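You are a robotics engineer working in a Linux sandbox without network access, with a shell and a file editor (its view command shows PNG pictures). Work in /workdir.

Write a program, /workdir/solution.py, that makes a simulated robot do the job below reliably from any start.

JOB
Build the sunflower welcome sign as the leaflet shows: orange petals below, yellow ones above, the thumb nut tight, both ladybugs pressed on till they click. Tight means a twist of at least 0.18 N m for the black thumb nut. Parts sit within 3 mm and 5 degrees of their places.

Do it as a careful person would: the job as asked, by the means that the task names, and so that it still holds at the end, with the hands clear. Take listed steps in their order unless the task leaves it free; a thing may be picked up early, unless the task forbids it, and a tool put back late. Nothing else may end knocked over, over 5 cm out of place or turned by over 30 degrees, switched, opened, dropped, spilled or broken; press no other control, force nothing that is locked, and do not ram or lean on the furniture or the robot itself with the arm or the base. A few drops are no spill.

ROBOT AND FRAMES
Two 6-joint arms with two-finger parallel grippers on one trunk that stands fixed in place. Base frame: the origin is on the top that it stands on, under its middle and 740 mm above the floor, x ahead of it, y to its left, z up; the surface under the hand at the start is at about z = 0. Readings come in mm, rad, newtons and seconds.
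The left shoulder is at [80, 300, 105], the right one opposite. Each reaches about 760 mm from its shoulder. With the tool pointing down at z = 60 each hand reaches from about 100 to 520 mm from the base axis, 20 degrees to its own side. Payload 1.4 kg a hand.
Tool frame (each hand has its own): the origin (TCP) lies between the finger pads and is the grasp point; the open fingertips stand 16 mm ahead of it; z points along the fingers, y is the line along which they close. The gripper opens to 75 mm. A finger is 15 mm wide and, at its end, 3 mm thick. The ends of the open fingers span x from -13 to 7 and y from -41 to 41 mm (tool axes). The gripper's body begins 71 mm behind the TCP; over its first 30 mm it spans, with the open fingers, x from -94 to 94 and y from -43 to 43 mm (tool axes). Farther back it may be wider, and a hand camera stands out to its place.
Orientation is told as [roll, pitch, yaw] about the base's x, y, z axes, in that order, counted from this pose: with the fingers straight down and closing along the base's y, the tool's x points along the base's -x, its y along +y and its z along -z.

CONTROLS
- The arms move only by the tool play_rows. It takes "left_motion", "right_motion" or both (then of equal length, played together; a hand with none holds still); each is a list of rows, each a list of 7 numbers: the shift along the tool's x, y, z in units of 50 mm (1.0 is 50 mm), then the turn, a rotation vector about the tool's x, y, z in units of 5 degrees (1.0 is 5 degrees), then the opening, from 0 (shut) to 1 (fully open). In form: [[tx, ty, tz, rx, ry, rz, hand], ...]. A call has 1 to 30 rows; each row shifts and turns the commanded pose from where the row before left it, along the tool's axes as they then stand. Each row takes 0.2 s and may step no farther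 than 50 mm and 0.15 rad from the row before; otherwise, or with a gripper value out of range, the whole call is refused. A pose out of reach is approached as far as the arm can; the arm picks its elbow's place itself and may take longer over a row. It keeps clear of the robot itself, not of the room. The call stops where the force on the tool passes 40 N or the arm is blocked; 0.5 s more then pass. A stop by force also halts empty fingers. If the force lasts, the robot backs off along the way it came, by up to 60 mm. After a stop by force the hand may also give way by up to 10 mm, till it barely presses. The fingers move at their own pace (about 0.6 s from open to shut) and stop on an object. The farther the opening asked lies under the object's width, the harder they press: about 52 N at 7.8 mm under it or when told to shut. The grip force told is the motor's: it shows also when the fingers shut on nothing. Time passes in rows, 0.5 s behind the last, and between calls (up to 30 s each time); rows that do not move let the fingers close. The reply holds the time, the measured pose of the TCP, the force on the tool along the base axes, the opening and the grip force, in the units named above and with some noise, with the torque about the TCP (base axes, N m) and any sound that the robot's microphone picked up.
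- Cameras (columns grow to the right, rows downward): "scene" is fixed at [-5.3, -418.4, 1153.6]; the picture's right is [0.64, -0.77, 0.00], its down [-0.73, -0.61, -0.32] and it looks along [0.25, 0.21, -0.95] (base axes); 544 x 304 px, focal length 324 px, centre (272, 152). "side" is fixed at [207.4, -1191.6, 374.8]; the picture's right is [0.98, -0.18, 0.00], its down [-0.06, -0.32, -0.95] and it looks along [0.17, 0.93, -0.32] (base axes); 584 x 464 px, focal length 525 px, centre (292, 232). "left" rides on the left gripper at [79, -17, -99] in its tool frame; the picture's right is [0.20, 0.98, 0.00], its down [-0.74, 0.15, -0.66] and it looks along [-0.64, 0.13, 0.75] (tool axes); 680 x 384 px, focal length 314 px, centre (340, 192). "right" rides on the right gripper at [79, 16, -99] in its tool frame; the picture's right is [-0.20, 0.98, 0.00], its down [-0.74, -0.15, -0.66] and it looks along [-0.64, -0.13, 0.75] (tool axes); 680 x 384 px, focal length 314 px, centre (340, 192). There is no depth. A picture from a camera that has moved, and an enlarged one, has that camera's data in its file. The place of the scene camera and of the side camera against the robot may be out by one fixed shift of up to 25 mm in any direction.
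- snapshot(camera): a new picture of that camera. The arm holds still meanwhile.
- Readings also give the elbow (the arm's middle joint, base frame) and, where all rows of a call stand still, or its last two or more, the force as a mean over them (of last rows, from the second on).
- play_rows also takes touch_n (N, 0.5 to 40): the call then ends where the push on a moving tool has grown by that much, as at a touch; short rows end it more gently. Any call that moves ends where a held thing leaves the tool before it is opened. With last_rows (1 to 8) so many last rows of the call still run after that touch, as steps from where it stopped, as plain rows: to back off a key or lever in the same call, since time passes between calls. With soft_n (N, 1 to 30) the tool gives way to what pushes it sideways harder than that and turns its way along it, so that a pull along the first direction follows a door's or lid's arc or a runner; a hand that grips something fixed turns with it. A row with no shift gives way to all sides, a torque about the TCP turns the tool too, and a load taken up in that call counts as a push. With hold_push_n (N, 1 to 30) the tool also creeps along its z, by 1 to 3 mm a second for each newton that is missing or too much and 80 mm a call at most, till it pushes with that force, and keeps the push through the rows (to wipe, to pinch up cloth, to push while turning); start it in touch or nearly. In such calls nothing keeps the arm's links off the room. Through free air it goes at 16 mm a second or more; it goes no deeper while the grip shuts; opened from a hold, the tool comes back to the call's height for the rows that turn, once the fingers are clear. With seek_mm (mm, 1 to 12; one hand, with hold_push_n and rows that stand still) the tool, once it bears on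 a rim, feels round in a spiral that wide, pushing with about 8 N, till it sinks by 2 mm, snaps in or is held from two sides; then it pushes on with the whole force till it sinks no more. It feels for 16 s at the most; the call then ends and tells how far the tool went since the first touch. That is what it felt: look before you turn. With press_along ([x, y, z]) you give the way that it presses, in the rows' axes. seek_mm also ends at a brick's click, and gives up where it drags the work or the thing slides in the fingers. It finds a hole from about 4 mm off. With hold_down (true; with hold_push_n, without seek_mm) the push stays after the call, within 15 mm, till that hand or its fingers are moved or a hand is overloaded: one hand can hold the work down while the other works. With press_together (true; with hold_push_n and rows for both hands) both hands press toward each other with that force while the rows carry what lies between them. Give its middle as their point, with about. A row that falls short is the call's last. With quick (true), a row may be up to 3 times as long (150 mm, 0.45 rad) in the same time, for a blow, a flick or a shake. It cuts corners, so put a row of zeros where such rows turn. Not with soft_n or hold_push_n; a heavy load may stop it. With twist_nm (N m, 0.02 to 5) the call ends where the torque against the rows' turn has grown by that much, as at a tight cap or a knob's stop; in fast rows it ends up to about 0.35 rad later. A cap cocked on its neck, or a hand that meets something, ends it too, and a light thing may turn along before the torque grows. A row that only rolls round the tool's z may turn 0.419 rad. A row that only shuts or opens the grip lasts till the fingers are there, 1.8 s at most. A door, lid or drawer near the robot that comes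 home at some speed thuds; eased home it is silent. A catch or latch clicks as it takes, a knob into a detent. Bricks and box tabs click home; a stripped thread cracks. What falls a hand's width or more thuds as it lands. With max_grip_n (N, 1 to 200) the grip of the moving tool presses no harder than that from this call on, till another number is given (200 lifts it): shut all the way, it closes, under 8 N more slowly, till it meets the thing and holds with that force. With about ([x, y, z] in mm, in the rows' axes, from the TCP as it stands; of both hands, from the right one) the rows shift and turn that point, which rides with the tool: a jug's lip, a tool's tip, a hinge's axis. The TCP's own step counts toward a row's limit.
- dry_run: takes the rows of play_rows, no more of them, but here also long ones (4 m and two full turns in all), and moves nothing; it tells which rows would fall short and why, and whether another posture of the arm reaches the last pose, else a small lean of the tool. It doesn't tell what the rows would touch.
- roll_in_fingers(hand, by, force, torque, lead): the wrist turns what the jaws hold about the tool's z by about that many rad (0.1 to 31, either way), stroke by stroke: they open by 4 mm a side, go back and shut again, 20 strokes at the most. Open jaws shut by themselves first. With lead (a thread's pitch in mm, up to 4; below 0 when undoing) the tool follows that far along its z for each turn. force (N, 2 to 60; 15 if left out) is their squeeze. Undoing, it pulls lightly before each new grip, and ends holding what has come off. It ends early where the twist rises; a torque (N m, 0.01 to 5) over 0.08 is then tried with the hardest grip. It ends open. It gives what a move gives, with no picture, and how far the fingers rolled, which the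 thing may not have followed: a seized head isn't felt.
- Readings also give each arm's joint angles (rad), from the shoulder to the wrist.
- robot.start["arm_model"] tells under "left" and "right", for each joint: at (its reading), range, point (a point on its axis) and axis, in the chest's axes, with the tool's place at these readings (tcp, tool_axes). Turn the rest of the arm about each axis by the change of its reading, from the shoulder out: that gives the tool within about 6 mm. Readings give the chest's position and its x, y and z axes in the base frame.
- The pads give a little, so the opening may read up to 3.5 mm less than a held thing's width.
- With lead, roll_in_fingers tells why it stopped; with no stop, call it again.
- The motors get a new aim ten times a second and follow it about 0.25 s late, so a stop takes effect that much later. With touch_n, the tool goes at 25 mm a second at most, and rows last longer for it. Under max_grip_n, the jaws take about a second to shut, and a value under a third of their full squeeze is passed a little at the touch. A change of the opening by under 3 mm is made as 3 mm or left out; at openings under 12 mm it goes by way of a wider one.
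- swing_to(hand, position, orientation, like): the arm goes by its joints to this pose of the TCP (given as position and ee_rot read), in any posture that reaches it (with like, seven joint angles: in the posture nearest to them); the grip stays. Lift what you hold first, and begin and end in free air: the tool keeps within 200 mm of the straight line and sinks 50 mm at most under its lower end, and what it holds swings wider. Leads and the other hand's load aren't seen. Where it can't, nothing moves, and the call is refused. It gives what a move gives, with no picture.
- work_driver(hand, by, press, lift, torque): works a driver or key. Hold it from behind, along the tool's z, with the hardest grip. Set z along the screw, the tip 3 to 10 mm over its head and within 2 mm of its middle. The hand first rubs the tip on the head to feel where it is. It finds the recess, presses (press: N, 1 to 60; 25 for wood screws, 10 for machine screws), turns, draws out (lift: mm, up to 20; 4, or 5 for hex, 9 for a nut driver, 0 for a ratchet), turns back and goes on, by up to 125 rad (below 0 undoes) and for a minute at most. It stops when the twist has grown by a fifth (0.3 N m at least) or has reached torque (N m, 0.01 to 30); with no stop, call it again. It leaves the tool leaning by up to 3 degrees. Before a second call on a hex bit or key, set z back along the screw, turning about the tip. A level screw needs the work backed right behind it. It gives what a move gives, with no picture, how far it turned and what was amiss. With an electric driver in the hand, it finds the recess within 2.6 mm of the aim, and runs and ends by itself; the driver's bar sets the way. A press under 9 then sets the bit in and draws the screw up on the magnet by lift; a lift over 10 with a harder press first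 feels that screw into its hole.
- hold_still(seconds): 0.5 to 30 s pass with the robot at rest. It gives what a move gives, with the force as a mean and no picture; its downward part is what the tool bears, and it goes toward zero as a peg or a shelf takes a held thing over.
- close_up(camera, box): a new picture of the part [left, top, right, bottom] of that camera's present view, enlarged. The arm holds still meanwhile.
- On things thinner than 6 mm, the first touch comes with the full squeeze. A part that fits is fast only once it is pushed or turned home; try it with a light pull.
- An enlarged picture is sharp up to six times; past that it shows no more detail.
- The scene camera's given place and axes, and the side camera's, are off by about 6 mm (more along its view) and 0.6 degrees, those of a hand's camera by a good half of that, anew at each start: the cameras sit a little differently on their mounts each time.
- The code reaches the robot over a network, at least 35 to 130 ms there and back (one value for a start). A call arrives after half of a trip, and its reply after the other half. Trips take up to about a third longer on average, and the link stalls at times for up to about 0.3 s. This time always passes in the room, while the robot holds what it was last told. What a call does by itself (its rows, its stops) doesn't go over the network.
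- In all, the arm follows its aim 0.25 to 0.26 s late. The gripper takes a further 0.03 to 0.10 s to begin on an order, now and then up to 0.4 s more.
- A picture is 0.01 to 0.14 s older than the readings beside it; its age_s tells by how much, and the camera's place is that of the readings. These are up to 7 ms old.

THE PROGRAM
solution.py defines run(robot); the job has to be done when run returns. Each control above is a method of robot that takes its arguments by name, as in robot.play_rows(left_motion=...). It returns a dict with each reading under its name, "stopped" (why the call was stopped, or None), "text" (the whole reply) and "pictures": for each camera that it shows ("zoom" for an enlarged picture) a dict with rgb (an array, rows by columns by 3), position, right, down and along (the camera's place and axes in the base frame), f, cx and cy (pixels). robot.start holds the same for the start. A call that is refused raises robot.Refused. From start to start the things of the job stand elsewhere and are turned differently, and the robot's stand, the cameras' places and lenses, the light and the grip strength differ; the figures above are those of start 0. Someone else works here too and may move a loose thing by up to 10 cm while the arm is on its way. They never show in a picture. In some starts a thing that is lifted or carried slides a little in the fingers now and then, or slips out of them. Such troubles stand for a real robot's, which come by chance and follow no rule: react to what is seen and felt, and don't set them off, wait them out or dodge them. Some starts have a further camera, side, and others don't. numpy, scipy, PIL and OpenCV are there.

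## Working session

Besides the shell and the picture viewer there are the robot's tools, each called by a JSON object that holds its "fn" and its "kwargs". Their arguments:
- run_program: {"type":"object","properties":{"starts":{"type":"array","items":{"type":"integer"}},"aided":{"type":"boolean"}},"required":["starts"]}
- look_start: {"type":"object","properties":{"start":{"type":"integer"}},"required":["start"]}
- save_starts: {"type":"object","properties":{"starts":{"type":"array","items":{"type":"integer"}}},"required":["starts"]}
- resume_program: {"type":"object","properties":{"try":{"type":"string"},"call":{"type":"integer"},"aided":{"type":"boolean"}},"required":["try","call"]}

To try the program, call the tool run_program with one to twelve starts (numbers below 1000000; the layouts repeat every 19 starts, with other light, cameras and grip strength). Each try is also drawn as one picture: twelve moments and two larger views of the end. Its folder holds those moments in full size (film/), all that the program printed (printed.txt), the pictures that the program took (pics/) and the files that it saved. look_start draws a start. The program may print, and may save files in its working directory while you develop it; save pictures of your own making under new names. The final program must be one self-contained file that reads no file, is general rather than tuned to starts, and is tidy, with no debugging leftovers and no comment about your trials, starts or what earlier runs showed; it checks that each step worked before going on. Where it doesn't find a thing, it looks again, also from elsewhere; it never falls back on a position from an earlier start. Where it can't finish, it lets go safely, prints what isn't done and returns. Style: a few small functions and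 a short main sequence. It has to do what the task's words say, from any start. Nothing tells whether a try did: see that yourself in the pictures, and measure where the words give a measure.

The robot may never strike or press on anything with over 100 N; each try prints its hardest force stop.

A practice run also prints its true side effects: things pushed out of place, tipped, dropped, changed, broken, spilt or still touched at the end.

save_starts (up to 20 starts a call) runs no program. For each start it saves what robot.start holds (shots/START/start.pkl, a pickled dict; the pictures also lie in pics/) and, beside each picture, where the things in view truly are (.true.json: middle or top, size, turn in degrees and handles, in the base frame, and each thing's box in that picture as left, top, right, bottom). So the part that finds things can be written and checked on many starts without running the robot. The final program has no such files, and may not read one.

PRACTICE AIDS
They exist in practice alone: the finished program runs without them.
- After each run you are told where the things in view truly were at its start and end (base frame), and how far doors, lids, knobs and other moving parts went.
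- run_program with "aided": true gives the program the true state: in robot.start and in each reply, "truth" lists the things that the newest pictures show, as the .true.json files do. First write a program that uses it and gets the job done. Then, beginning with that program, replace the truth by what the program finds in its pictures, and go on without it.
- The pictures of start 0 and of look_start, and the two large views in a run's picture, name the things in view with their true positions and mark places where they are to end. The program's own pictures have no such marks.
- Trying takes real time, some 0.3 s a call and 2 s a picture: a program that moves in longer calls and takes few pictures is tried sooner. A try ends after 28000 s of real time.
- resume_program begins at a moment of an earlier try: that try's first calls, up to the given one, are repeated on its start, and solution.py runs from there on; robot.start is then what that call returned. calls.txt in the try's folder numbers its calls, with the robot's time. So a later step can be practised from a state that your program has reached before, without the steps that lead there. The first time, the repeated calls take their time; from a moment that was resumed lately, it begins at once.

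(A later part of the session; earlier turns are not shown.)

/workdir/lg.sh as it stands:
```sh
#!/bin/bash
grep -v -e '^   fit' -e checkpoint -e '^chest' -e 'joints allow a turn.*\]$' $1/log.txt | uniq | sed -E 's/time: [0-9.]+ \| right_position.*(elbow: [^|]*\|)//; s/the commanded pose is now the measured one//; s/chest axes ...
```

{"fn": "run_program", "kwargs": {"starts": [10,16,0,18,8,4,3,7,12,5,9,2]}}

```text
start 10: the program ran to its end; ended at 1177 s after 404 calls; force stops 0; side effects: none; picture: runs/028_start10/film.png
truly, at the start (base frame, mm): blue sign board middle [330.0, -320.0, 39.0], turned -90.0 degrees; orange petal middle [235.0, -95.0, 6.0], turned 1.0 degrees; orange petal middle [149.0, -7.0, 6.0], turned 180.0 degrees; orange petal middle [346.0, -93.0, 6.0], turned 12.0 degrees; orange petal middle [385.0, -7.0, 6.0], turned -16.0 degrees; orange petal middle [510.0, -72.0, 6.0], turned -12.0 degrees; orange petal middle [473.0, 41.0, 6.0], turned 90.0 degrees; star plate middle [501.0, -607.0, 8.0], turned -89.0 degrees; yellow petal middle [204.0, 135.0, 6.0], turned -62.0 degrees; yellow petal middle [274.0, 232.0, 6.0], turned -175.0 degrees; yellow petal middle [466.0, 233.0, 6.0], turned 54.0 degrees; yellow petal middle [393.0, 114.0, 6.0], turned -122.0 degrees; yellow petal middle [518.0, -244.0, 6.0], turned 146.0 degrees; yellow petal middle [640.0, 158.0, 6.0], turned -55.0 degrees; brown seed disc middle [61.0, -497.0, 11.0], turned -82.0 degrees; green wooden leaf middle [574.0, -743.0, 6.0], turned -129.0 degrees
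truly, at the end (base frame, mm): blue sign board middle [326.0, -323.0, 39.0], turned -89.0 degrees; orange petal middle [235.0, -95.0, 6.0], turned 1.0 degrees; orange petal middle [149.0, -7.0, 6.0], turned 180.0 degrees; orange petal middle [346.0, -93.0, 6.0], turned 12.0 degrees; orange petal middle [385.0, -7.0, 6.0], turned -16.0 degrees; orange petal middle [510.0, -72.0, 6.0], turned -12.0 degrees; orange petal middle [473.0, 41.0, 6.0], turned 90.0 degrees; star plate middle [326.0, -267.0, 24.0], turned -30.0 degrees; yellow petal middle [204.0, 135.0, 6.0], turned -62.0 degrees; yellow petal middle [274.0, 232.0, 6.0], turned -175.0 degrees; yellow petal middle [466.0, 233.0, 6.0], turned 54.0 degrees; yellow petal middle [393.0, 114.0, 6.0], turned -122.0 degrees; yellow petal middle [518.0, -244.0, 6.0], turned 146.0 degrees; yellow petal middle [640.0, 158.0, 6.0], turned -55.0 degrees; brown seed disc middle [326.0, -267.0, 44.0], turned -81.0 degrees; green wooden leaf middle [397.0, -432.0, 22.0], turned -71.0 degrees

start 16: the program did not end by itself; ended at 138 s after 75 calls; force stops 0; side effects: none; picture: runs/028_start16/film.png
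truly, at the start (base frame, mm): blue sign board middle [319.0, -328.0, 39.0], turned -90.0 degrees; orange petal middle [292.0, -65.0, 6.0], turned -132.0 degrees; orange petal middle [388.0, 80.0, 6.0], turned -10.0 degrees; orange petal middle [507.0, -355.0, 6.0], turned 77.0 degrees; orange petal middle [402.0, -78.0, 6.0], turned -99.0 degrees; orange petal middle [522.0, -230.0, 6.0], turned -81.0 degrees; orange petal middle [590.0, -9.0, 6.0], turned 102.0 degrees; star plate middle [420.0, -592.0, 8.0], turned -90.0 degrees; yellow petal middle [156.0, 17.0, 6.0], turned 36.0 degrees; yellow petal middle [145.0, 151.0, 6.0], turned -155.0 degrees; yellow petal middle [261.0, 205.0, 6.0], turned 16.0 degrees; yellow petal middle [376.0, 199.0, 6.0], turned -139.0 degrees; yellow petal middle [500.0, 65.0, 6.0], turned 4.0 degrees; yellow petal middle [595.0, 140.0, 6.0], turned -175.0 degrees; brown seed disc middle [257.0, -602.0, 11.0], turned -73.0 degrees; green wooden leaf middle [135.0, -697.0, 6.0], turned -90.0 degrees
truly, at the end (base frame, mm): blue sign board middle [319.0, -328.0, 39.0], turned -90.0 degrees; orange petal middle [292.0, -65.0, 6.0], turned -132.0 degrees; orange petal middle [388.0, 80.0, 6.0], turned -10.0 degrees; orange petal middle [507.0, -355.0, 6.0], turned 77.0 degrees; orange petal middle [402.0, -78.0, 6.0], turned -99.0 degrees; orange petal middle [522.0, -230.0, 6.0], turned -81.0 degrees; orange petal middle [590.0, -9.0, 6.0], turned 102.0 degrees; star plate middle [318.0, -272.0, 24.0], turned -30.0 degrees; yellow petal middle [156.0, 17.0, 6.0], turned 36.0 degrees; yellow petal middle [145.0, 151.0, 6.0], turned -155.0 degrees; yellow petal middle [261.0, 205.0, 6.0], turned 16.0 degrees; yellow petal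 middle [376.0, 199.0, 6.0], turned -139.0 degrees; yellow petal middle [500.0, 65.0, 6.0], turned 4.0 degrees; yellow petal middle [595.0, 140.0, 6.0], turned -175.0 degrees; brown seed disc middle [257.0, -602.0, 11.0], turned -73.0 degrees; green wooden leaf middle [135.0, -697.0, 6.0], turned -90.0 degrees

start 0: the program ran to its end; ended at 1180 s after 387 calls; force stops 1, the hardest at 40 N; side effects: none; picture: runs/028_start0/film.png
truly, at the start (base frame, mm): blue sign board middle [312.0, -262.0, 39.0], turned 2.0 degrees; orange petal middle [258.0, 19.0, 6.0], turned 0.0 degrees; orange petal middle [258.0, 82.0, 6.0], turned 1.0 degrees; orange petal middle [323.0, 195.0, 6.0], turned 144.0 degrees; orange petal middle [188.0, -70.0, 6.0], turned -1.0 degrees; orange petal middle [516.0, 3.0, 6.0], turned -141.0 degrees; orange petal middle [445.0, 115.0, 6.0], turned 34.0 degrees; star plate middle [469.0, -490.0, 8.0], turned -100.0 degrees; yellow petal middle [329.0, 340.0, 6.0], turned 11.0 degrees; yellow petal middle [194.0, 260.0, 6.0], turned 157.0 degrees; yellow petal middle [382.0, 10.0, 6.0], turned 23.0 degrees; yellow petal middle [479.0, 233.0, 6.0], turned -154.0 degrees; yellow petal middle [493.0, 315.0, 6.0], turned 6.0 degrees; yellow petal middle [651.0, 183.0, 6.0], turned -28.0 degrees; brown seed disc middle [290.0, -636.0, 11.0], turned -89.0 degrees; green wooden leaf middle [37.0, -456.0, 6.0], turned -6.0 degrees
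truly, at the end (base frame, mm): blue sign board middle [331.0, -257.0, 39.0], turned -1.0 degrees; orange petal middle [258.0, 19.0, 6.0], turned 0.0 degrees; orange petal middle [258.0, 82.0, 6.0], turned 1.0 degrees; orange petal middle [323.0, 195.0, 6.0], turned 144.0 degrees; orange petal middle [188.0, -70.0, 6.0], turned -1.0 degrees; orange petal middle [516.0, 3.0, 6.0], turned -141.0 degrees; orange petal middle [445.0, 115.0, 6.0], turned 34.0 degrees; star plate middle [275.0, -256.0, 24.0], turned 119.0 degrees; yellow petal middle [329.0, 340.0, 6.0], turned 11.0 degrees; yellow petal middle [194.0, 260.0, 6.0], turned 157.0 degrees; yellow petal middle [382.0, 10.0, 6.0], turned 23.0 degrees; yellow petal middle [479.0, 233.0, 6.0], turned -154.0 degrees; yellow petal middle [493.0, 315.0, 6.0], turned 6.0 degrees; yellow petal middle [651.0, 183.0, 6.0], turned -28.0 degrees; brown seed disc middle [275.0, -257.0, 44.0], turned 30.0 degrees; green wooden leaf middle [440.0, -329.0, 22.0], turned -19.0 degrees

start 18: the program ran to its end; ended at 1168 s after 345 calls; force stops 0; side effects: sign bug1 is still touched; picture: runs/028_start18/film.png
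truly, at the start (base frame, mm): blue sign board middle [344.0, -303.0, 39.0], turned -179.0 degrees; orange petal middle [149.0, -68.0, 6.0], turned -114.0 degrees; orange petal middle [260.0, -111.0, 6.0], turned 38.0 degrees; orange petal middle [422.0, -89.0, 6.0], turned 9.0 degrees; orange petal middle [408.0, -4.0, 6.0], turned 6.0 degrees; orange petal middle [520.0, -74.0, 6.0], turned 81.0 degrees; orange petal middle [517.0, 231.0, 6.0], turned 148.0 degrees; star plate middle [400.0, -556.0, 8.0], turned -71.0 degrees; yellow petal middle [237.0, 80.0, 6.0], turned 26.0 degrees; yellow petal middle [110.0, 157.0, 6.0], turned 90.0 degrees; yellow petal middle [394.0, 108.0, 6.0], turned 14.0 degrees; yellow petal middle [656.0, 3.0, 6.0], turned 89.0 degrees; yellow petal middle [569.0, 42.0, 6.0], turned -21.0 degrees; yellow petal middle [357.0, 246.0, 6.0], turned -139.0 degrees; brown seed disc middle [204.0, -527.0, 11.0], turned -14.0 degrees; green wooden leaf middle [207.0, -735.0, 6.0], turned -24.0 degrees
truly, at the end (base frame, mm): blue sign board middle [337.0, -306.0, 39.0], turned -180.0 degrees; orange petal middle [149.0, -68.0, 6.0], turned -114.0 degrees; orange petal middle [260.0, -111.0, 6.0], turned 38.0 degrees; orange petal middle [422.0, -89.0, 6.0], turned 9.0 degrees; orange petal middle [408.0, -4.0, 6.0], turned 6.0 degrees; orange petal middle [520.0, -74.0, 6.0], turned 81.0 degrees; orange petal middle [517.0, 231.0, 6.0], turned 148.0 degrees; star plate middle [393.0, -306.0, 24.0], turned -60.0 degrees; yellow petal middle [237.0, 80.0, 6.0], turned 26.0 degrees; yellow petal middle [110.0, 157.0, 6.0], turned 90.0 degrees; yellow petal middle [394.0, 108.0, 6.0], turned 14.0 degrees; yellow petal middle [656.0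, 3.0, 6.0], turned 89.0 degrees; yellow petal middle [569.0, 42.0, 6.0], turned -21.0 degrees; yellow petal middle [357.0, 246.0, 6.0], turned -139.0 degrees; brown seed disc middle [393.0, -305.0, 44.0], turned -135.0 degrees; green wooden leaf middle [228.0, -376.0, 22.0], turned -162.0 degrees

start 8: the program did not end by itself; ended at 64 s after 52 calls; force stops 0; side effects: none; picture: runs/028_start8/film.png
truly, at the start (base frame, mm): blue sign board middle [298.0, -326.0, 39.0], turned -89.0 degrees; orange petal middle [100.0, -91.0, 6.0], turned -69.0 degrees; orange petal middle [190.0, 232.0, 6.0], turned -50.0 degrees; orange petal middle [394.0, -85.0, 6.0], turned -28.0 degrees; orange petal middle [492.0, 178.0, 6.0], turned -43.0 degrees; orange petal middle [260.0, -72.0, 6.0], turned -38.0 degrees; orange petal middle [378.0, 266.0, 6.0], turned -75.0 degrees; star plate middle [359.0, -623.0, 8.0], turned -61.0 degrees; yellow petal middle [139.0, 19.0, 6.0], turned 20.0 degrees; yellow petal middle [185.0, 113.0, 6.0], turned -22.0 degrees; yellow petal middle [308.0, 38.0, 6.0], turned -30.0 degrees; yellow petal middle [505.0, -52.0, 6.0], turned -89.0 degrees; yellow petal middle [444.0, 57.0, 6.0], turned -7.0 degrees; yellow petal middle [715.0, 13.0, 6.0], turned 58.0 degrees; brown seed disc middle [80.0, -546.0, 11.0], turned -138.0 degrees; green wooden leaf middle [208.0, -811.0, 6.0], turned 96.0 degrees
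truly, at the end (base frame, mm): blue sign board middle [298.0, -326.0, 39.0], turned -89.0 degrees; orange petal middle [100.0, -91.0, 6.0], turned -69.0 degrees; orange petal middle [190.0, 232.0, 6.0], turned -50.0 degrees; orange petal middle [394.0, -85.0, 6.0], turned -28.0 degrees; orange petal middle [492.0, 178.0, 6.0], turned -43.0 degrees; orange petal middle [260.0, -72.0, 6.0], turned -38.0 degrees; orange petal middle [378.0, 266.0, 6.0], turned -75.0 degrees; star plate middle [359.0, -623.0, 8.0], turned -61.0 degrees; yellow petal middle [139.0, 19.0, 6.0], turned 20.0 degrees; yellow petal middle [185.0, 113.0, 6.0], turned -22.0 degrees; yellow petal middle [308.0, 38.0, 6.0], turned -30.0 degrees; yellow petal middle [505.0, -52.0, 6.0], turned -89.0 degrees; yellow petal middle [444.0, 57.0, 6.0], turned -7.0 degrees; yellow petal middle [715.0, 13.0, 6.0], turned 58.0 degrees; brown seed disc middle [80.0, -546.0, 11.0], turned -138.0 degrees; green wooden leaf middle [208.0, -811.0, 6.0], turned 96.0 degrees

start 4: the program ran to its end; ended at 1207 s after 685 calls; force stops 0; side effects: sign bug0 is still touched; picture: runs/028_start4/film.png
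truly, at the start (base frame, mm): blue sign board middle [313.0, -313.0, 39.0], turned -90.0 degrees; orange petal middle [134.0, -31.0, 6.0], turned 56.0 degrees; orange petal middle [255.0, -69.0, 6.0], turned -44.0 degrees; orange petal middle [405.0, -87.0, 6.0], turned -5.0 degrees; orange petal middle [370.0, -4.0, 6.0], turned 2.0 degrees; orange petal middle [488.0, -211.0, 6.0], turned -97.0 degrees; orange petal middle [450.0, 98.0, 6.0], turned 152.0 degrees; star plate middle [458.0, -625.0, 8.0], turned -88.0 degrees; yellow petal middle [87.0, 158.0, 6.0], turned -30.0 degrees; yellow petal middle [308.0, 81.0, 6.0], turned -3.0 degrees; yellow petal middle [464.0, 231.0, 6.0], turned 154.0 degrees; yellow petal middle [355.0, 267.0, 6.0], turned 31.0 degrees; yellow petal middle [571.0, 45.0, 6.0], turned 179.0 degrees; yellow petal middle [596.0, 162.0, 6.0], turned -54.0 degrees; brown seed disc middle [272.0, -597.0, 11.0], turned -88.0 degrees; green wooden leaf middle [383.0, -798.0, 6.0], turned -5.0 degrees
truly, at the end (base frame, mm): blue sign board middle [312.0, -315.0, 39.0], turned -89.0 degrees; orange petal middle [134.0, -31.0, 6.0], turned 56.0 degrees; orange petal middle [255.0, -69.0, 6.0], turned -44.0 degrees; orange petal middle [405.0, -87.0, 6.0], turned -5.0 degrees; orange petal middle [370.0, -4.0, 6.0], turned 2.0 degrees; orange petal middle [488.0, -211.0, 6.0], turned -97.0 degrees; orange petal middle [450.0, 98.0, 6.0], turned 152.0 degrees; star plate middle [311.0, -259.0, 24.0], turned -29.0 degrees; yellow petal middle [87.0, 158.0, 6.0], turned -30.0 degrees; yellow petal middle [308.0, 81.0, 6.0], turned -3.0 degrees; yellow petal middle [464.0, 231.0, 6.0], turned 154.0 degrees; yellow petal middle [355.0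, 267.0, 6.0], turned 31.0 degrees; yellow petal middle [571.0, 45.0, 6.0], turned 179.0 degrees; yellow petal middle [596.0, 162.0, 6.0], turned -54.0 degrees; brown seed disc middle [311.0, -259.0, 44.0], turned -177.0 degrees; green wooden leaf middle [383.0, -424.0, 22.0], turned -71.0 degrees

start 3: the program did not end by itself; ended at 65 s after 51 calls; force stops 0; side effects: none; picture: runs/028_start3/film.png
truly, at the start (base frame, mm): blue sign board middle [330.0, -120.0, 39.0], turned -90.0 degrees; orange petal middle [380.0, 119.0, 6.0], turned -4.0 degrees; orange petal middle [111.0, -68.0, 6.0], turned 83.0 degrees; orange petal middle [529.0, -148.0, 6.0], turned -60.0 degrees; orange petal middle [361.0, 200.0, 6.0], turned 12.0 degrees; orange petal middle [615.0, 263.0, 6.0], turned 109.0 degrees; orange petal middle [497.0, 129.0, 6.0], turned 17.0 degrees; star plate middle [419.0, -410.0, 8.0], turned -118.0 degrees; yellow petal middle [81.0, 118.0, 6.0], turned 159.0 degrees; yellow petal middle [353.0, 305.0, 6.0], turned -117.0 degrees; yellow petal middle [215.0, 259.0, 6.0], turned -26.0 degrees; yellow petal middle [231.0, 370.0, 6.0], turned -152.0 degrees; yellow petal middle [330.0, 459.0, 6.0], turned -69.0 degrees; yellow petal middle [481.0, 298.0, 6.0], turned 106.0 degrees; brown seed disc middle [218.0, -390.0, 11.0], turned 2.0 degrees; green wooden leaf middle [102.0, -459.0, 6.0], turned 72.0 degrees
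truly, at the end (base frame, mm): blue sign board middle [330.0, -120.0, 39.0], turned -90.0 degrees; orange petal middle [380.0, 119.0, 6.0], turned -4.0 degrees; orange petal middle [111.0, -68.0, 6.0], turned 83.0 degrees; orange petal middle [529.0, -148.0, 6.0], turned -60.0 degrees; orange petal middle [361.0, 200.0, 6.0], turned 12.0 degrees; orange petal middle [615.0, 263.0, 6.0], turned 109.0 degrees; orange petal middle [497.0, 129.0, 6.0], turned 17.0 degrees; star plate middle [419.0, -410.0, 8.0], turned -118.0 degrees; yellow petal middle [81.0, 118.0, 6.0], turned 159.0 degrees; yellow petal middle [353.0, 305.0, 6.0], turned -117.0 degrees; yellow petal middle [215.0, 259.0, 6.0], turned -26.0 degrees; yellow petal middle [231.0, 370.0, 6.0], turned -152.0 degrees; yellow petal middle [330.0, 459.0, 6.0], turned -69.0 degrees; yellow petal middle [481.0, 298.0, 6.0], turned 106.0 degrees; brown seed disc middle [218.0, -390.0, 11.0], turned 2.0 degrees; green wooden leaf middle [102.0, -459.0, 6.0], turned 72.0 degrees

start 7: the program did not end by itself; ended at 521 s after 185 calls; force stops 0; side effects: none; picture: runs/028_start7/film.png
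truly, at the start (base frame, mm): blue sign board middle [328.0, -218.0, 39.0], turned -92.0 degrees; orange petal middle [135.0, -213.0, 6.0], turned -81.0 degrees; orange petal middle [344.0, 36.0, 6.0], turned 1.0 degrees; orange petal middle [387.0, 124.0, 6.0], turned 31.0 degrees; orange petal middle [264.0, 302.0, 6.0], turned -127.0 degrees; orange petal middle [517.0, -192.0, 6.0], turned 65.0 degrees; orange petal middle [221.0, 77.0, 6.0], turned -96.0 degrees; star plate middle [357.0, -548.0, 8.0], turned -91.0 degrees; yellow petal middle [514.0, 344.0, 6.0], turned 65.0 degrees; yellow petal middle [273.0, 189.0, 6.0], turned -109.0 degrees; yellow petal middle [425.0, 376.0, 6.0], turned 91.0 degrees; yellow petal middle [508.0, 182.0, 6.0], turned -121.0 degrees; yellow petal middle [661.0, 66.0, 6.0], turned -28.0 degrees; yellow petal middle [356.0, 238.0, 6.0], turned -99.0 degrees; brown seed disc middle [182.0, -502.0, 11.0], turned -38.0 degrees; green wooden leaf middle [43.0, -554.0, 6.0], turned 98.0 degrees
truly, at the end (base frame, mm): blue sign board middle [328.0, -218.0, 39.0], turned -92.0 degrees; orange petal middle [135.0, -213.0, 6.0], turned -81.0 degrees; orange petal middle [389.0, -199.0, 22.0], turned -32.0 degrees; orange petal middle [392.0, -129.0, 22.0], turned 28.0 degrees; orange petal middle [328.0, -232.0, 22.0], turned -91.0 degrees; orange petal middle [332.0, -92.0, 22.0], turned 89.0 degrees; orange petal middle [269.0, -195.0, 22.0], turned -152.0 degrees; star plate middle [357.0, -548.0, 8.0], turned -91.0 degrees; yellow petal middle [514.0, 344.0, 6.0], turned 65.0 degrees; yellow petal middle [273.0, 189.0, 6.0], turned -109.0 degrees; yellow petal middle [425.0, 376.0, 6.0], turned 91.0 degrees; yellow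 petal middle [508.0, 182.0, 6.0], turned -121.0 degrees; yellow petal middle [661.0, 66.0, 6.0], turned -28.0 degrees; yellow petal middle [356.0, 238.0, 6.0], turned -99.0 degrees; brown seed disc middle [182.0, -502.0, 11.0], turned -38.0 degrees; green wooden leaf middle [43.0, -554.0, 6.0], turned 98.0 degrees

start 12: the program ran to its end; ended at 1171 s after 396 calls; force stops 0; side effects: sign yellow5 is still touched; picture: runs/028_start12/film.png
truly, at the start (base frame, mm): blue sign board middle [280.0, -270.0, 39.0], turned -90.0 degrees; orange petal middle [121.0, -10.0, 6.0], turned -153.0 degrees; orange petal middle [320.0, 288.0, 6.0], turned -18.0 degrees; orange petal middle [223.0, -13.0, 6.0], turned 81.0 degrees; orange petal middle [456.0, -126.0, 6.0], turned 102.0 degrees; orange petal middle [459.0, -22.0, 6.0], turned 175.0 degrees; orange petal middle [480.0, 296.0, 6.0], turned 157.0 degrees; star plate middle [351.0, -540.0, 8.0], turned -92.0 degrees; yellow petal middle [241.0, 112.0, 6.0], turned -21.0 degrees; yellow petal middle [189.0, 268.0, 6.0], turned -115.0 degrees; yellow petal middle [351.0, -20.0, 6.0], turned 127.0 degrees; yellow petal middle [348.0, 195.0, 6.0], turned -6.0 degrees; yellow petal middle [393.0, 114.0, 6.0], turned 14.0 degrees; yellow petal middle [543.0, 71.0, 6.0], turned 158.0 degrees; brown seed disc middle [69.0, -473.0, 11.0], turned 10.0 degrees; green wooden leaf middle [204.0, -733.0, 6.0], turned 66.0 degrees
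truly, at the end (base frame, mm): blue sign board middle [280.0, -270.0, 39.0], turned -90.0 degrees; orange petal middle [340.0, -179.0, 22.0], turned 30.0 degrees; orange petal middle [341.0, -249.0, 22.0], turned -30.0 degrees; orange petal middle [281.0, -284.0, 22.0], turned -90.0 degrees; orange petal middle [220.0, -179.0, 22.0], turned 150.0 degrees; orange petal middle [219.0, -249.0, 22.0], turned -150.0 degrees; orange petal middle [280.0, -144.0, 22.0], turned 90.0 degrees; star plate middle [280.0, -214.0, 35.0], turned 150.0 degrees; yellow petal middle [344.0, -214.0, 39.0], turned 1.0 degrees; yellow petal middle [189.0, 268.0, 6.0], turned -115.0 degrees; yellow petal middle [247.0, -159.0, 39.0], turned 120.0 degrees; yellow petal middle [312.0, -158.0, 39.0], turned 60.0 degrees; yellow petal middle [314.0, -270.0, 39.0], turned -58.0 degrees; yellow petal middle [543.0, 72.0, 30.0], turned 158.0 degrees; brown seed disc middle [69.0, -473.0, 11.0], turned 10.0 degrees; green wooden leaf middle [204.0, -733.0, 6.0], turned 66.0 degrees

start 5: the program ran to its end; ended at 1155 s after 396 calls; force stops 0; side effects: sign yellow4 is still touched; picture: runs/028_start5/film.png
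truly, at the start (base frame, mm): blue sign board middle [298.0, -323.0, 39.0], turned -87.0 degrees; orange petal middle [115.0, 32.0, 6.0], turned -137.0 degrees; orange petal middle [285.0, -11.0, 6.0], turned 4.0 degrees; orange petal middle [431.0, -90.0, 6.0], turned -12.0 degrees; orange petal middle [605.0, 34.0, 6.0], turned 119.0 degrees; orange petal middle [520.0, -246.0, 6.0], turned -137.0 degrees; orange petal middle [473.0, -7.0, 6.0], turned -12.0 degrees; star plate middle [409.0, -596.0, 8.0], turned -89.0 degrees; yellow petal middle [418.0, 267.0, 6.0], turned 177.0 degrees; yellow petal middle [264.0, 121.0, 6.0], turned -169.0 degrees; yellow petal middle [378.0, 63.0, 6.0], turned 0.0 degrees; yellow petal middle [135.0, 202.0, 6.0], turned 100.0 degrees; yellow petal middle [501.0, 152.0, 6.0], turned 58.0 degrees; yellow petal middle [399.0, 169.0, 6.0], turned -173.0 degrees; brown seed disc middle [172.0, -594.0, 11.0], turned -78.0 degrees; green wooden leaf middle [415.0, -793.0, 6.0], turned 179.0 degrees
truly, at the end (base frame, mm): blue sign board middle [298.0, -323.0, 39.0], turned -87.0 degrees; orange petal middle [352.0, -228.0, 22.0], turned 33.0 degrees; orange petal middle [299.0, -337.0, 22.0], turned -87.0 degrees; orange petal middle [291.0, -197.0, 22.0], turned 94.0 degrees; orange petal middle [236.0, -305.0, 22.0], turned -147.0 degrees; orange petal middle [232.0, -236.0, 22.0], turned 153.0 degrees; orange petal middle [357.0, -299.0, 22.0], turned -27.0 degrees; star plate middle [295.0, -267.0, 35.0], turned -27.0 degrees; yellow petal middle [259.0, -213.0, 39.0], turned 124.0 degrees; yellow petal middle [266.0, -325.0, 39.0], turned -117.0 degrees; yellow petal middle [331.0, -322.0, 39.0], turned -56.0 degrees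; yellow petal middle [135.0, 202.0, 6.0], turned 100.0 degrees; yellow petal middle [500.0, 152.0, 21.0], turned 58.0 degrees; yellow petal middle [324.0, -210.0, 39.0], turned 64.0 degrees; brown seed disc middle [172.0, -594.0, 11.0], turned -78.0 degrees; green wooden leaf middle [415.0, -793.0, 6.0], turned 179.0 degrees

start 9: the program ran to its end; ended at 1161 s after 424 calls; force stops 0; side effects: none; picture: runs/028_start9/film.png
truly, at the start (base frame, mm): blue sign board middle [338.0, -228.0, 39.0], turned -88.0 degrees; orange petal middle [247.0, 323.0, 6.0], turned 71.0 degrees; orange petal middle [265.0, 66.0, 6.0], turned -12.0 degrees; orange petal middle [377.0, 0.0, 6.0], turned -1.0 degrees; orange petal middle [378.0, 89.0, 6.0], turned 0.0 degrees; orange petal middle [580.0, 214.0, 6.0], turned 0.0 degrees; orange petal middle [502.0, -71.0, 6.0], turned -91.0 degrees; star plate middle [411.0, -521.0, 8.0], turned -89.0 degrees; yellow petal middle [151.0, 14.0, 6.0], turned 71.0 degrees; yellow petal middle [121.0, 152.0, 6.0], turned -147.0 degrees; yellow petal middle [237.0, 168.0, 6.0], turned 153.0 degrees; yellow petal middle [376.0, 342.0, 6.0], turned -53.0 degrees; yellow petal middle [465.0, 212.0, 6.0], turned -177.0 degrees; yellow petal middle [501.0, 64.0, 6.0], turned 107.0 degrees; brown seed disc middle [231.0, -485.0, 11.0], turned -91.0 degrees; green wooden leaf middle [79.0, -605.0, 6.0], turned -163.0 degrees
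truly, at the end (base frame, mm): blue sign board middle [338.0, -228.0, 39.0], turned -88.0 degrees; orange petal middle [398.0, -206.0, 22.0], turned -28.0 degrees; orange petal middle [277.0, -210.0, 22.0], turned -148.0 degrees; orange petal middle [338.0, -243.0, 22.0], turned -88.0 degrees; orange petal middle [333.0, -102.0, 22.0], turned 93.0 degrees; orange petal middle [395.0, -135.0, 22.0], turned 32.0 degrees; orange petal middle [273.0, -140.0, 22.0], turned 153.0 degrees; star plate middle [336.0, -173.0, 35.0], turned -29.0 degrees; yellow petal middle [303.0, -116.0, 39.0], turned 120.0 degrees; yellow petal middle [121.0, 152.0, 6.0], turned -147.0 degrees; yellow petal middle [369.0, -228.0, 39.0], turned -58.0 degrees; yellow petal middle [154.0, -45.0, 22.0], turned -84.0 degrees; yellow petal middle [465.0, 212.0, 6.0], turned -177.0 degrees; yellow petal middle [501.0, 64.0, 6.0], turned 107.0 degrees; brown seed disc middle [231.0, -485.0, 11.0], turned -91.0 degrees; green wooden leaf middle [79.0, -605.0, 6.0], turned -163.0 degrees

start 2: the program ran to its end; ended at 1155 s after 411 calls; force stops 0; side effects: none; picture: runs/028_start2/film.png
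truly, at the start (base frame, mm): blue sign board middle [330.0, -320.0, 39.0], turned -90.0 degrees; orange petal middle [507.0, -186.0, 6.0], turned -90.0 degrees; orange petal middle [384.0, -88.0, 6.0], turned 176.0 degrees; orange petal middle [198.0, -49.0, 6.0], turned -84.0 degrees; orange petal middle [408.0, -2.0, 6.0], turned 5.0 degrees; orange petal middle [517.0, -350.0, 6.0], turned -114.0 degrees; orange petal middle [591.0, 17.0, 6.0], turned -102.0 degrees; star plate middle [326.0, -594.0, 8.0], turned -90.0 degrees; yellow petal middle [242.0, 67.0, 6.0], turned -10.0 degrees; yellow petal middle [146.0, 191.0, 6.0], turned 20.0 degrees; yellow petal middle [378.0, 63.0, 6.0], turned 0.0 degrees; yellow petal middle [401.0, 228.0, 6.0], turned -136.0 degrees; yellow petal middle [333.0, 139.0, 6.0], turned -2.0 degrees; yellow petal middle [547.0, 193.0, 6.0], turned 81.0 degrees; brown seed disc middle [120.0, -555.0, 11.0], turned 89.0 degrees; green wooden leaf middle [114.0, -721.0, 6.0], turned -106.0 degrees
truly, at the end (base frame, mm): blue sign board middle [330.0, -320.0, 39.0], turned -90.0 degrees; orange petal middle [330.0, -194.0, 22.0], turned 90.0 degrees; orange petal middle [270.0, -229.0, 22.0], turned 150.0 degrees; orange petal middle [269.0, -299.0, 22.0], turned -150.0 degrees; orange petal middle [331.0, -334.0, 22.0], turned -89.0 degrees; orange petal middle [391.0, -299.0, 22.0], turned -30.0 degrees; orange petal middle [390.0, -229.0, 22.0], turned 30.0 degrees; star plate middle [330.0, -264.0, 35.0], turned -26.0 degrees; yellow petal middle [265.0, -268.0, 39.0], turned -177.0 degrees; yellow petal middle [147.0, 190.0, 6.0], turned 21.0 degrees; yellow petal middle [294.0, -210.0, 39.0], turned 123.0 degrees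; yellow petal middle [358.0, -205.0, 39.0], turned 64.0 degrees; yellow petal middle [302.0, -323.0, 39.0], turned -116.0 degrees; yellow petal middle [547.0, 193.0, 6.0], turned 81.0 degrees; brown seed disc middle [120.0, -555.0, 11.0], turned 89.0 degrees; green wooden leaf middle [114.0, -721.0, 6.0], turned -106.0 degrees
```

```bash
cd /workdir; free -m; cat /sys/fs/cgroup/memory.max /sys/fs/cgroup/memory.peak /sys/fs/cgroup/memory.events 2>/dev/null; for s in 16 8 3 7; do echo "--- $s"; ls runs/028_start$s | tr '\n' ' ' | cut -c1-300; echo; cat runs/028_start$s/printed.txt | tail -5; tail -4 runs/028_start$s/log.txt | cut -c1-200; tail -2 runs/028_start$s/calls.txt | cut -c1-200; done; for s in 10 0 18 4 12 5 9 2; do tail -1 runs/028_start$s/log.txt; done
```

```text
               total        used        free      shared  buff/cache   available
Mem:            3984         448        2835          13         928        3536
Swap:              0           0           0
--- 16
calls.txt ck2.pkl ck52.pkl ck62.pkl ck75.pkl f001.jpg f002.jpg f003.jpg f004.jpg f005.jpg f006.jpg f007.jpg f008.jpg f009.jpg f010.jpg f011.jpg f012.jpg f013.jpg f014.jpg f015.jpg f016.jpg f017.jpg f018.jpg f019.jpg film film.png log.txt pics printed.txt solution.py 

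    down True [ 1.  -0.8  0.4 -0.  -0.2 -0.2] [1.4, -0.9, 0.7]
   fit19 [ 0.1  0.3 -0.2 -0.3 -0.1 -0.2] [ 0.1 -0.1 -0.  -0.   0.  -0. ] bo0.94/920 st0.84/970 or0.95/248 la0.92/117
    sits 0.8 [ 0.1 -0.3  0.5  0.  -0.4 -0.3] 0.84 969
== checkpoint 75
74 137.6 s play_rows
75 137.7 s snapshot
--- 8
calls.txt ck2.pkl f001.jpg f002.jpg f003.jpg f004.jpg f005.jpg f006.jpg f007.jpg f008.jpg f009.jpg f010.jpg f011.jpg f012.jpg f013.jpg film film.png log.txt pics printed.txt solution.py 

   fit10 [-3.2 -0.1 -1.7  0.5 -0.2  0.4] [-0.1 -0.2  0.   0.   0.   0.2] bo0.94/892 or0.94/302 ye0.95/160 ye0.93/188
   fit11 [-0.8  2.3  1.8 -0.5 -0.4 -0.1] [-0.8 -0.6  0.  -0.  -0.   0.4] bo0.91/1363 or0.82/84
   fit12 [ 0.  -2.4  0.8  0.2  0.4  0.1] [ 0.2  0.4  0.  -0.   0.  -0.3] bo0.88/928 or0.97/380 or0.93/87 ye1.00/94 ye0.89/177
   fit13 [-12.2  -3.3  -5.4   0.2  -0.2   0.4] bo0.92/624
51 64.0 s close_up
52 64.0 s close_up
--- 3
calls.txt ck2.pkl f001.jpg f002.jpg f003.jpg f004.jpg f005.jpg f006.jpg f007.jpg f008.jpg f009.jpg f010.jpg f011.jpg f012.jpg f013.jpg film film.png log.txt pics printed.txt solution.py 

   fit10 [ 1.  -3.3  0.1  0.1  0.  -0.3] [ 1.2  0.7 -0.  -0.   0.   0. ] bo0.93/1555 se0.65/317 or0.93/122 or0.97/157 le0.92/89
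   fit11 [-0.8 -1.2  0.3 -0.1  0.1 -0. ] [ 0. -0.  0. -0. -0.  0.] bo0.88/1347 se0.72/151 le1.00/99 th0.38/45
   fit12 [ 1.  -0.4  0.1  0.3  0.2  0. ] [ 0.1  0.5 -0.  -0.   0.  -0.2] bo0.93/1179 st0.84/371 or0.96/196 le0.94/147
   fit13 [ 6.2  5.7 -0.8  0.2 -0.2 -0.6] bo0.96/695
50 64.4 s close_up
51 64.6 s close_up
--- 7
calls.txt ck104.pkl ck118.pkl ck128.pkl ck137.pkl ck149.pkl ck162.pkl ck172.pkl ck185.pkl ck2.pkl ck52.pkl ck62.pkl ck74.pkl ck83.pkl ck95.pkl f001.jpg f002.jpg f003.jpg f004.jpg f005.jpg f006.jpg f007.jpg f008.jpg f009.jpg f010.jpg f011.jpg f012.jpg f013.jpg f014.jpg f015.jpg f016.jpg f017.jpg f018

    down True [ 0.5 -0.1  0.4  0.  -0.2  0.2] [-0.2, 0.6, 0.2]
   fit43 [ 0.3  0.5 -0.  -0.   0.  -0. ] [ 0.1  0.1  0.   0.   0.  -0. ] bo0.95/828 or0.99/431 or0.99/324 or1.00/153 or0.98/257
    sits 0.7 [ 0.3 -0.3  0.2  0.3  0.2  0.1] 0.98 257
== checkpoint 185
184 520.7 s play_rows
185 520.9 s snapshot
175.661109321 [array([  2., -11.]), array([  5., -16.])]
139.814311733 [array([  1., -10.]), array([  4., -18.])]
146.060331114 [array([  1., -20.]), array([ -4., -16.])]
117.096881758 [array([ 5., -8.]), array([ 8., -4.])]
138.82083445 [array([  1., -13.]), array([  4., -12.])]
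142.291493164 [array([ -1., -17.]), array([ -0., -16.])]
155.433113335 [array([  1., -17.]), array([  5., -19.])]
136.958142672 [array([ -3., -21.]), array([  2., -12.])]
```

```bash
cd /workdir; dmesg 2>/dev/null | grep -i -E 'oom|killed' | tail -5; ./lg.sh runs/028_start10 190
```

```text
start 10
 BEARINGS [1, 1, 6, 6, 2, 2, 1] [ 326. -323. -0. 0. -90.] [array([-1., -0.]), array([ 7., -15.])] 64.6
star plate right cost 2.9 [ 497. -611. 0. 0. 1.] r 536 grip [ 1. -1. 10. 23. -30.] open 46 t 64.6
 width 34.5 grip [ 1. -1. 9. 23. -30.]
 seat [ 325. -267. 16. 0. 60.] grip [ 1. -1. 9. 23. -30.] 0.85 t 105.5
 lined [-0.2 0.5 43.3 0.2 -0.1 -0.2] 0.85 [ 1. -1. 5. 1. -0. -2.]
 down True [-0. -0.7 0.5 -0.3 0. -0.1] [0.2, -0.2, 2.0]
 sits 0.5 [ 0.2 -0.3 -0.1 0.2 -0.2 -0.1] 0.91 884
seed disc right cost 0.8 [ 56. -498. 0. 0. 0.] r 198 grip [ 0. 0. 13. 0. -90.] open 59 t 141.3
 width 46.5 grip [ 0. 0. 13. 0. -90.]
 seat [ 324. -267. 33. 0. -0.] grip [ 0. -1. 12. 0. -90.] 0.99 t 170.3
 lined [-0.5 0.7 15.9 0.4 0.8 -0. ] 0.97 [-4. -5. 1. 4. -1. -6.]
 down True [-0.4 1.3 0.8 -0. -0.2 0.1] [-1.0, -1.1, 1.8]
 sits 2.0 [-0.1 0.6 1.5 0.2 -0.3 0. ] 0.98 474
thumb nut right cost 1.0 [ 243. -652. 0. 0. 0.] r 396 grip [-0. 0. 3. 0. 30.] open 43 t 220.1
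 width 30.0 grip [ 1. 1. 3. 0. 30.]
 seat [ 322. -266. 72. 0. -121.] grip [-0. 0. 1. 1. 30.] 0.76 t 253.2
 lined [-0.6 0.7 10.9 -6.9 11.9 0.1] 0.69 [-4. 4. 6. -3. 3. -6.]
 down True [-0.6 -0.3 0.1 -0.4 0.9 -0.3] [-0.4, -1.3, 1.6]
 sits 2.7 [-1.4 0.3 1.8 1.3 0.3 -0. ] 0.8 210
circle 41 [ 0.3 -0.07 2.06 1.13 1.57 -1.9 ] [-0.03 -0.06 2.05 1.13 1.57 1.77]
 board moved [0.7 0.1 0.2] nut [0. 1.2 7.5 1.2 0.1] 0.77
 gripped 333.2 tip [-1.47 1.3 69.6 ] J6 -1.893 lag [ 0. 3. -9. 11. 4. 1.] F [-0.3, 0.5, 0.1] T [-0.04, 0.05, -0.02] w 31.0 15.4
 stroke 0 3.6 False 344.4 tip [-1.56 -0.99 68.51] J6 1.748 lag [ 5. -21. 9. 13. 2. 44.] F [1.3, 1.1, -0.3] T [-0.01, -0.21, 0.04] w 30.8 13.8
 board moved [ 0.2 -0.3 0. ] nut [ 0.6 1.4 7.5 -0.7 1.2] 0.77
 gripped 370.7 tip [-0.61 1.87 69.73] J6 -1.9 lag [ 6. 4. -9. 9. 6. 8.] F [0.3, -0.3, 0.3] T [-0.03, 0.11, 0.0] w 31.2 14.7
 stroke 1 7.3 False 381.4 tip [-2.75 -1.2 68.67] J6 1.749 lag [ 6. -20. 9. 11. 5. 45.] F [1.9, 0.9, -0.6] T [-0.11, -0.23, 0.04] w 31.2 14.9
 board moved [ 0.6 -0.3 -0.1] nut [ 0.1 0.9 5.8 -3.4 2.2] 0.76
 gripped 406.7 tip [-0.17 1.88 68.3 ] J6 -1.904 lag [ 8. 0. -11. 10. 7. 10.] F [0.3, 0.0, 0.1] T [-0.03, 0.01, -0.01] w 31.2 14.5
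 stroke 2 10.9 False 417.4 tip [-2.97 -1.04 67.45] J6 1.748 lag [ 9. -25. 6. 14. 10. 46.] F [3.2, 1.7, 0.6] T [-0.09, 0.03, 0.04] w 31.2 14.6
 board moved [-0.6 -0.6 0.3] nut [ 0.5 1.1 5.6 -0.2 -0.9] 0.83
 gripped 442.4 tip [-0.1 1.43 68.54] J6 -1.899 lag [ 11. 4. -12. 9. 9. 12.] F [0.6, 0.1, -0.6] T [-0.03, 0.04, 0.01] w 30.8 14.1
 stroke 3 14.6 False 452.4 tip [-0.75 -0.91 67.89] J6 1.748 lag [ 16. -21. 6. 12. 5. 50.] F [2.2, 1.0, 0.0] T [-0.17, 0.0, 0.03] w 30.5 14.0
 board moved [ 0.1 -0.4 0.1] nut [ 0.7 1. 5.2 -0.1 0.4] 0.87
 gripped 476.8 tip [-0.18 1.78 70.31] J6 -1.901 lag [10. 4. -5. 0. 8. 13.] F [-0.1, 0.7, 0.7] T [0.01, 0.02, 0.0] w 31.2 15.0
 stroke 4 18.2 False 486.4 tip [-1.44 -0.85 69.54] J6 1.748 lag [ 13. -16. 12. 8. 7. 51.] F [1.6, 1.5, 0.6] T [-0.16, -0.16, 0.04] w 31.2 15.2
 board moved [-0.1 -0.2 0.1] nut [ 0.7 1.3 4.6 -0. -0.2] 0.85
 gripped 511.1 tip [-0.22 1.72 70.15] J6 -1.9 lag [ 8. 8. -3. -2. 9. 11.] F [-0.1, -1.4, -0.6] T [0.04, 0.01, 0.01] w 30.8 13.8
 stroke 5 21.9 False 521.4 tip [-0.78 -0.6 69.1 ] J6 1.739 lag [ 14. -13. 15. 6. 6. 58.] F [1.7, 0.6, 0.5] T [-0.08, -0.09, 0.03] w 30.8 13.2
 board moved [ 0.6 -0.5 -0.1] nut [0.9 1.5 4.2 1.2 2.1] 0.72
 gripped 546.3 tip [-0.55 1.69 68.06] J6 -1.899 lag [11. 4. -6. 5. 11. 12.] F [0.8, 0.4, -0.5] T [-0.03, 0.04, 0.0] w 31.0 15.8
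 stroke 6 25.5 False 557.4 tip [-1.3 -1.01 67.43] J6 1.742 lag [ 14. -20. 10. 11. 9. 55.] F [1.7, 1.6, -0.6] T [-0.15, -0.24, 0.03] w 31.0 15.2
 board moved [-0.2 -0. 0.2] nut [ 0.6 1.1 3. -0.3 -1.3] 0.72
 gripped 582.4 tip [ 0.08 1.86 69.5 ] J6 -1.901 lag [11. 2. -4. 1. 8. 15.] F [0.0, -0.5, 0.2] T [0.0, 0.01, -0.02] w 31.0 14.6
 stroke 7 29.2 False 594.4 tip [-1.45 -0.65 68.74] J6 1.746 lag [ 16. -16. 10. 14. 10. 54.] F [1.8, 1.0, 0.9] T [-0.12, -0.07, 0.07] w 31.0 14.4
 board moved [ 0.1 -0.2 0. ] nut [ 0.7 1.1 2.4 -1. 2. ] 0.66
 gripped 618.8 tip [-0.04 1.73 68.86] J6 -1.9 lag [13. 4. -7. 5. 10. 16.] F [0.3, 0.5, 0.5] T [0.03, -0.03, -0.01] w 30.5 12.6
 stroke 8 32.8 False 628.9 tip [-1.45 -0.62 68.03] J6 1.745 lag [ 18. -17. 8. 15. 11. 56.] F [0.8, 1.1, -0.1] T [-0.13, -0.21, 0.04] w 30.5 11.9
 board moved [ 0.3 -0.5 -0.1] nut [0.6 1.5 1.9 0.8 1.8] 0.73
 gripped 653.2 tip [-0.42 1.88 69.31] J6 -1.901 lag [15. 5. -7. 8. 11. 20.] F [0.7, 0.4, -0.3] T [-0.01, 0.01, 0.0] w 31.0 14.9
 STOP 658.9 stopped in row 17 (right hand): the torque grew by the amount asked; tool [ 318. -268. 69. 1. 29.] q [ 0.2 0.14 1.84 1.14 1.58 -0.38] F [-0.2, 0.3, -0.1] e
NUT TEST Setback('stopped in row 17 (right hand): the torque grew by the amount asked; ')
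leaf right cost 6.0 [ 352. -745. 0. 0. 69.] r 532 grip [ -7. 0. 4. 32. 180.] open 57.5 t 661.6
 width 46.0 grip [ -7. 0. 5. 32. 180.]
 ferry [ 145. -529. 0. 0. 59.] grip [ -12. -0. 4. 32. -178.] 0.96 t 692.9
leaf right cost 0.7 [ 145. -529. 0. 0. 59.] r 244 grip [ -5. 0. 2. 0. 180.] open 57.5 t 720.6
 width 46.0 grip [ -5. 0. 2. 0. 180.]
 seat [ 248. -434. 16. 0. -108.] grip [ -6. -0. 2. 1. -180.] 0.89 t 745.7
 lined [-0.3 0.6 24.4 0.7 0. 0.1] 0.91 [-2. 4. 3. -2. -2. -1.]
 down True [ 0.2 1.3 0.4 0. -0. 0.1] [0.2, 0.7, 1.9]
 sits 1.1 [ 0.2 0.3 0.4 0.3 -0.7 0.1] 1.0 410
 UNSETTLED [ 0.81 -0.55 3.01]
leaf right cost 4.6 [ 479. -686. 0. 0. -124.] r 570 grip [-1. 1. 6. 40. 30.] open 74 t 839.7
 width 47.5 grip [-0. 2. 4. 40. 30.]
 ferry [ 132. -556. 0. 0. -120.] grip [-4. 0. 3. 38. 15.] 0.96 t 879.8
leaf right cost 1.0 [ 132. -556. 0. 0. -120.] r 265 grip [-5. 0. 2. 0. 0.] open 57.5 t 908.4
 width 46.0 grip [-5. -0. 2. 0. 0.]
 seat [ 388. -434. 16. 0. -72.] grip [-4. 0. 2. 0. 0.] 0.9 t 934.4
 lined [ 0.7 0. 24. -0.4 -0.1 -0.2] 0.91 [-2. 8. -3. -1. 2. 0.]
 down True [-0.7 -0.1 1.3 0.1 0. 0.2] [-0.6, 0.8, 1.0]
 sits 1.4 [-0.4 0.5 0.6 -0.7 0. -0. ] 0.95 415
ladybug right cost 0.9 [ 337. -560. -0. 0. 0.] r 379 grip [ 0. 0. 2. 0. -150.] open 34 t 968.2
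 width 21.5 grip [ 0. 0. 4. 0. -150.]
 seat [ 248. -434. 28. 0. -150.] grip [ 1. 0. 5. 0. -150.] 0.78 t 997.0
 lined [ 0.5 -0.8 9.8 0.2 -0.1 -0.1] 0.87 [-5. 11. 1. -7. -1. -4.]
 HEARD : snap 1025.4
 PRESS 14 {'seek_mm': 3} True 1026.3
 click True [-1.8 0.4 -1.7 0.3 0.4 0.2] [-0.7, 0.9, 0.9]
 sits 1.1 [-0.7 -0.1 -0.2 -1.2 0.6 -0. ] 1.0 150
Trying again: the ladybug is not where it was
 SEARCH ladybug 1066.0
Trying again: the ladybug is not where it was
 SEARCH ladybug 1123.2
Trying again: the ladybug is not where it was
TIME UP
175.661109321 [array([ 2., -11.]), array([ 5., -16.])]
```

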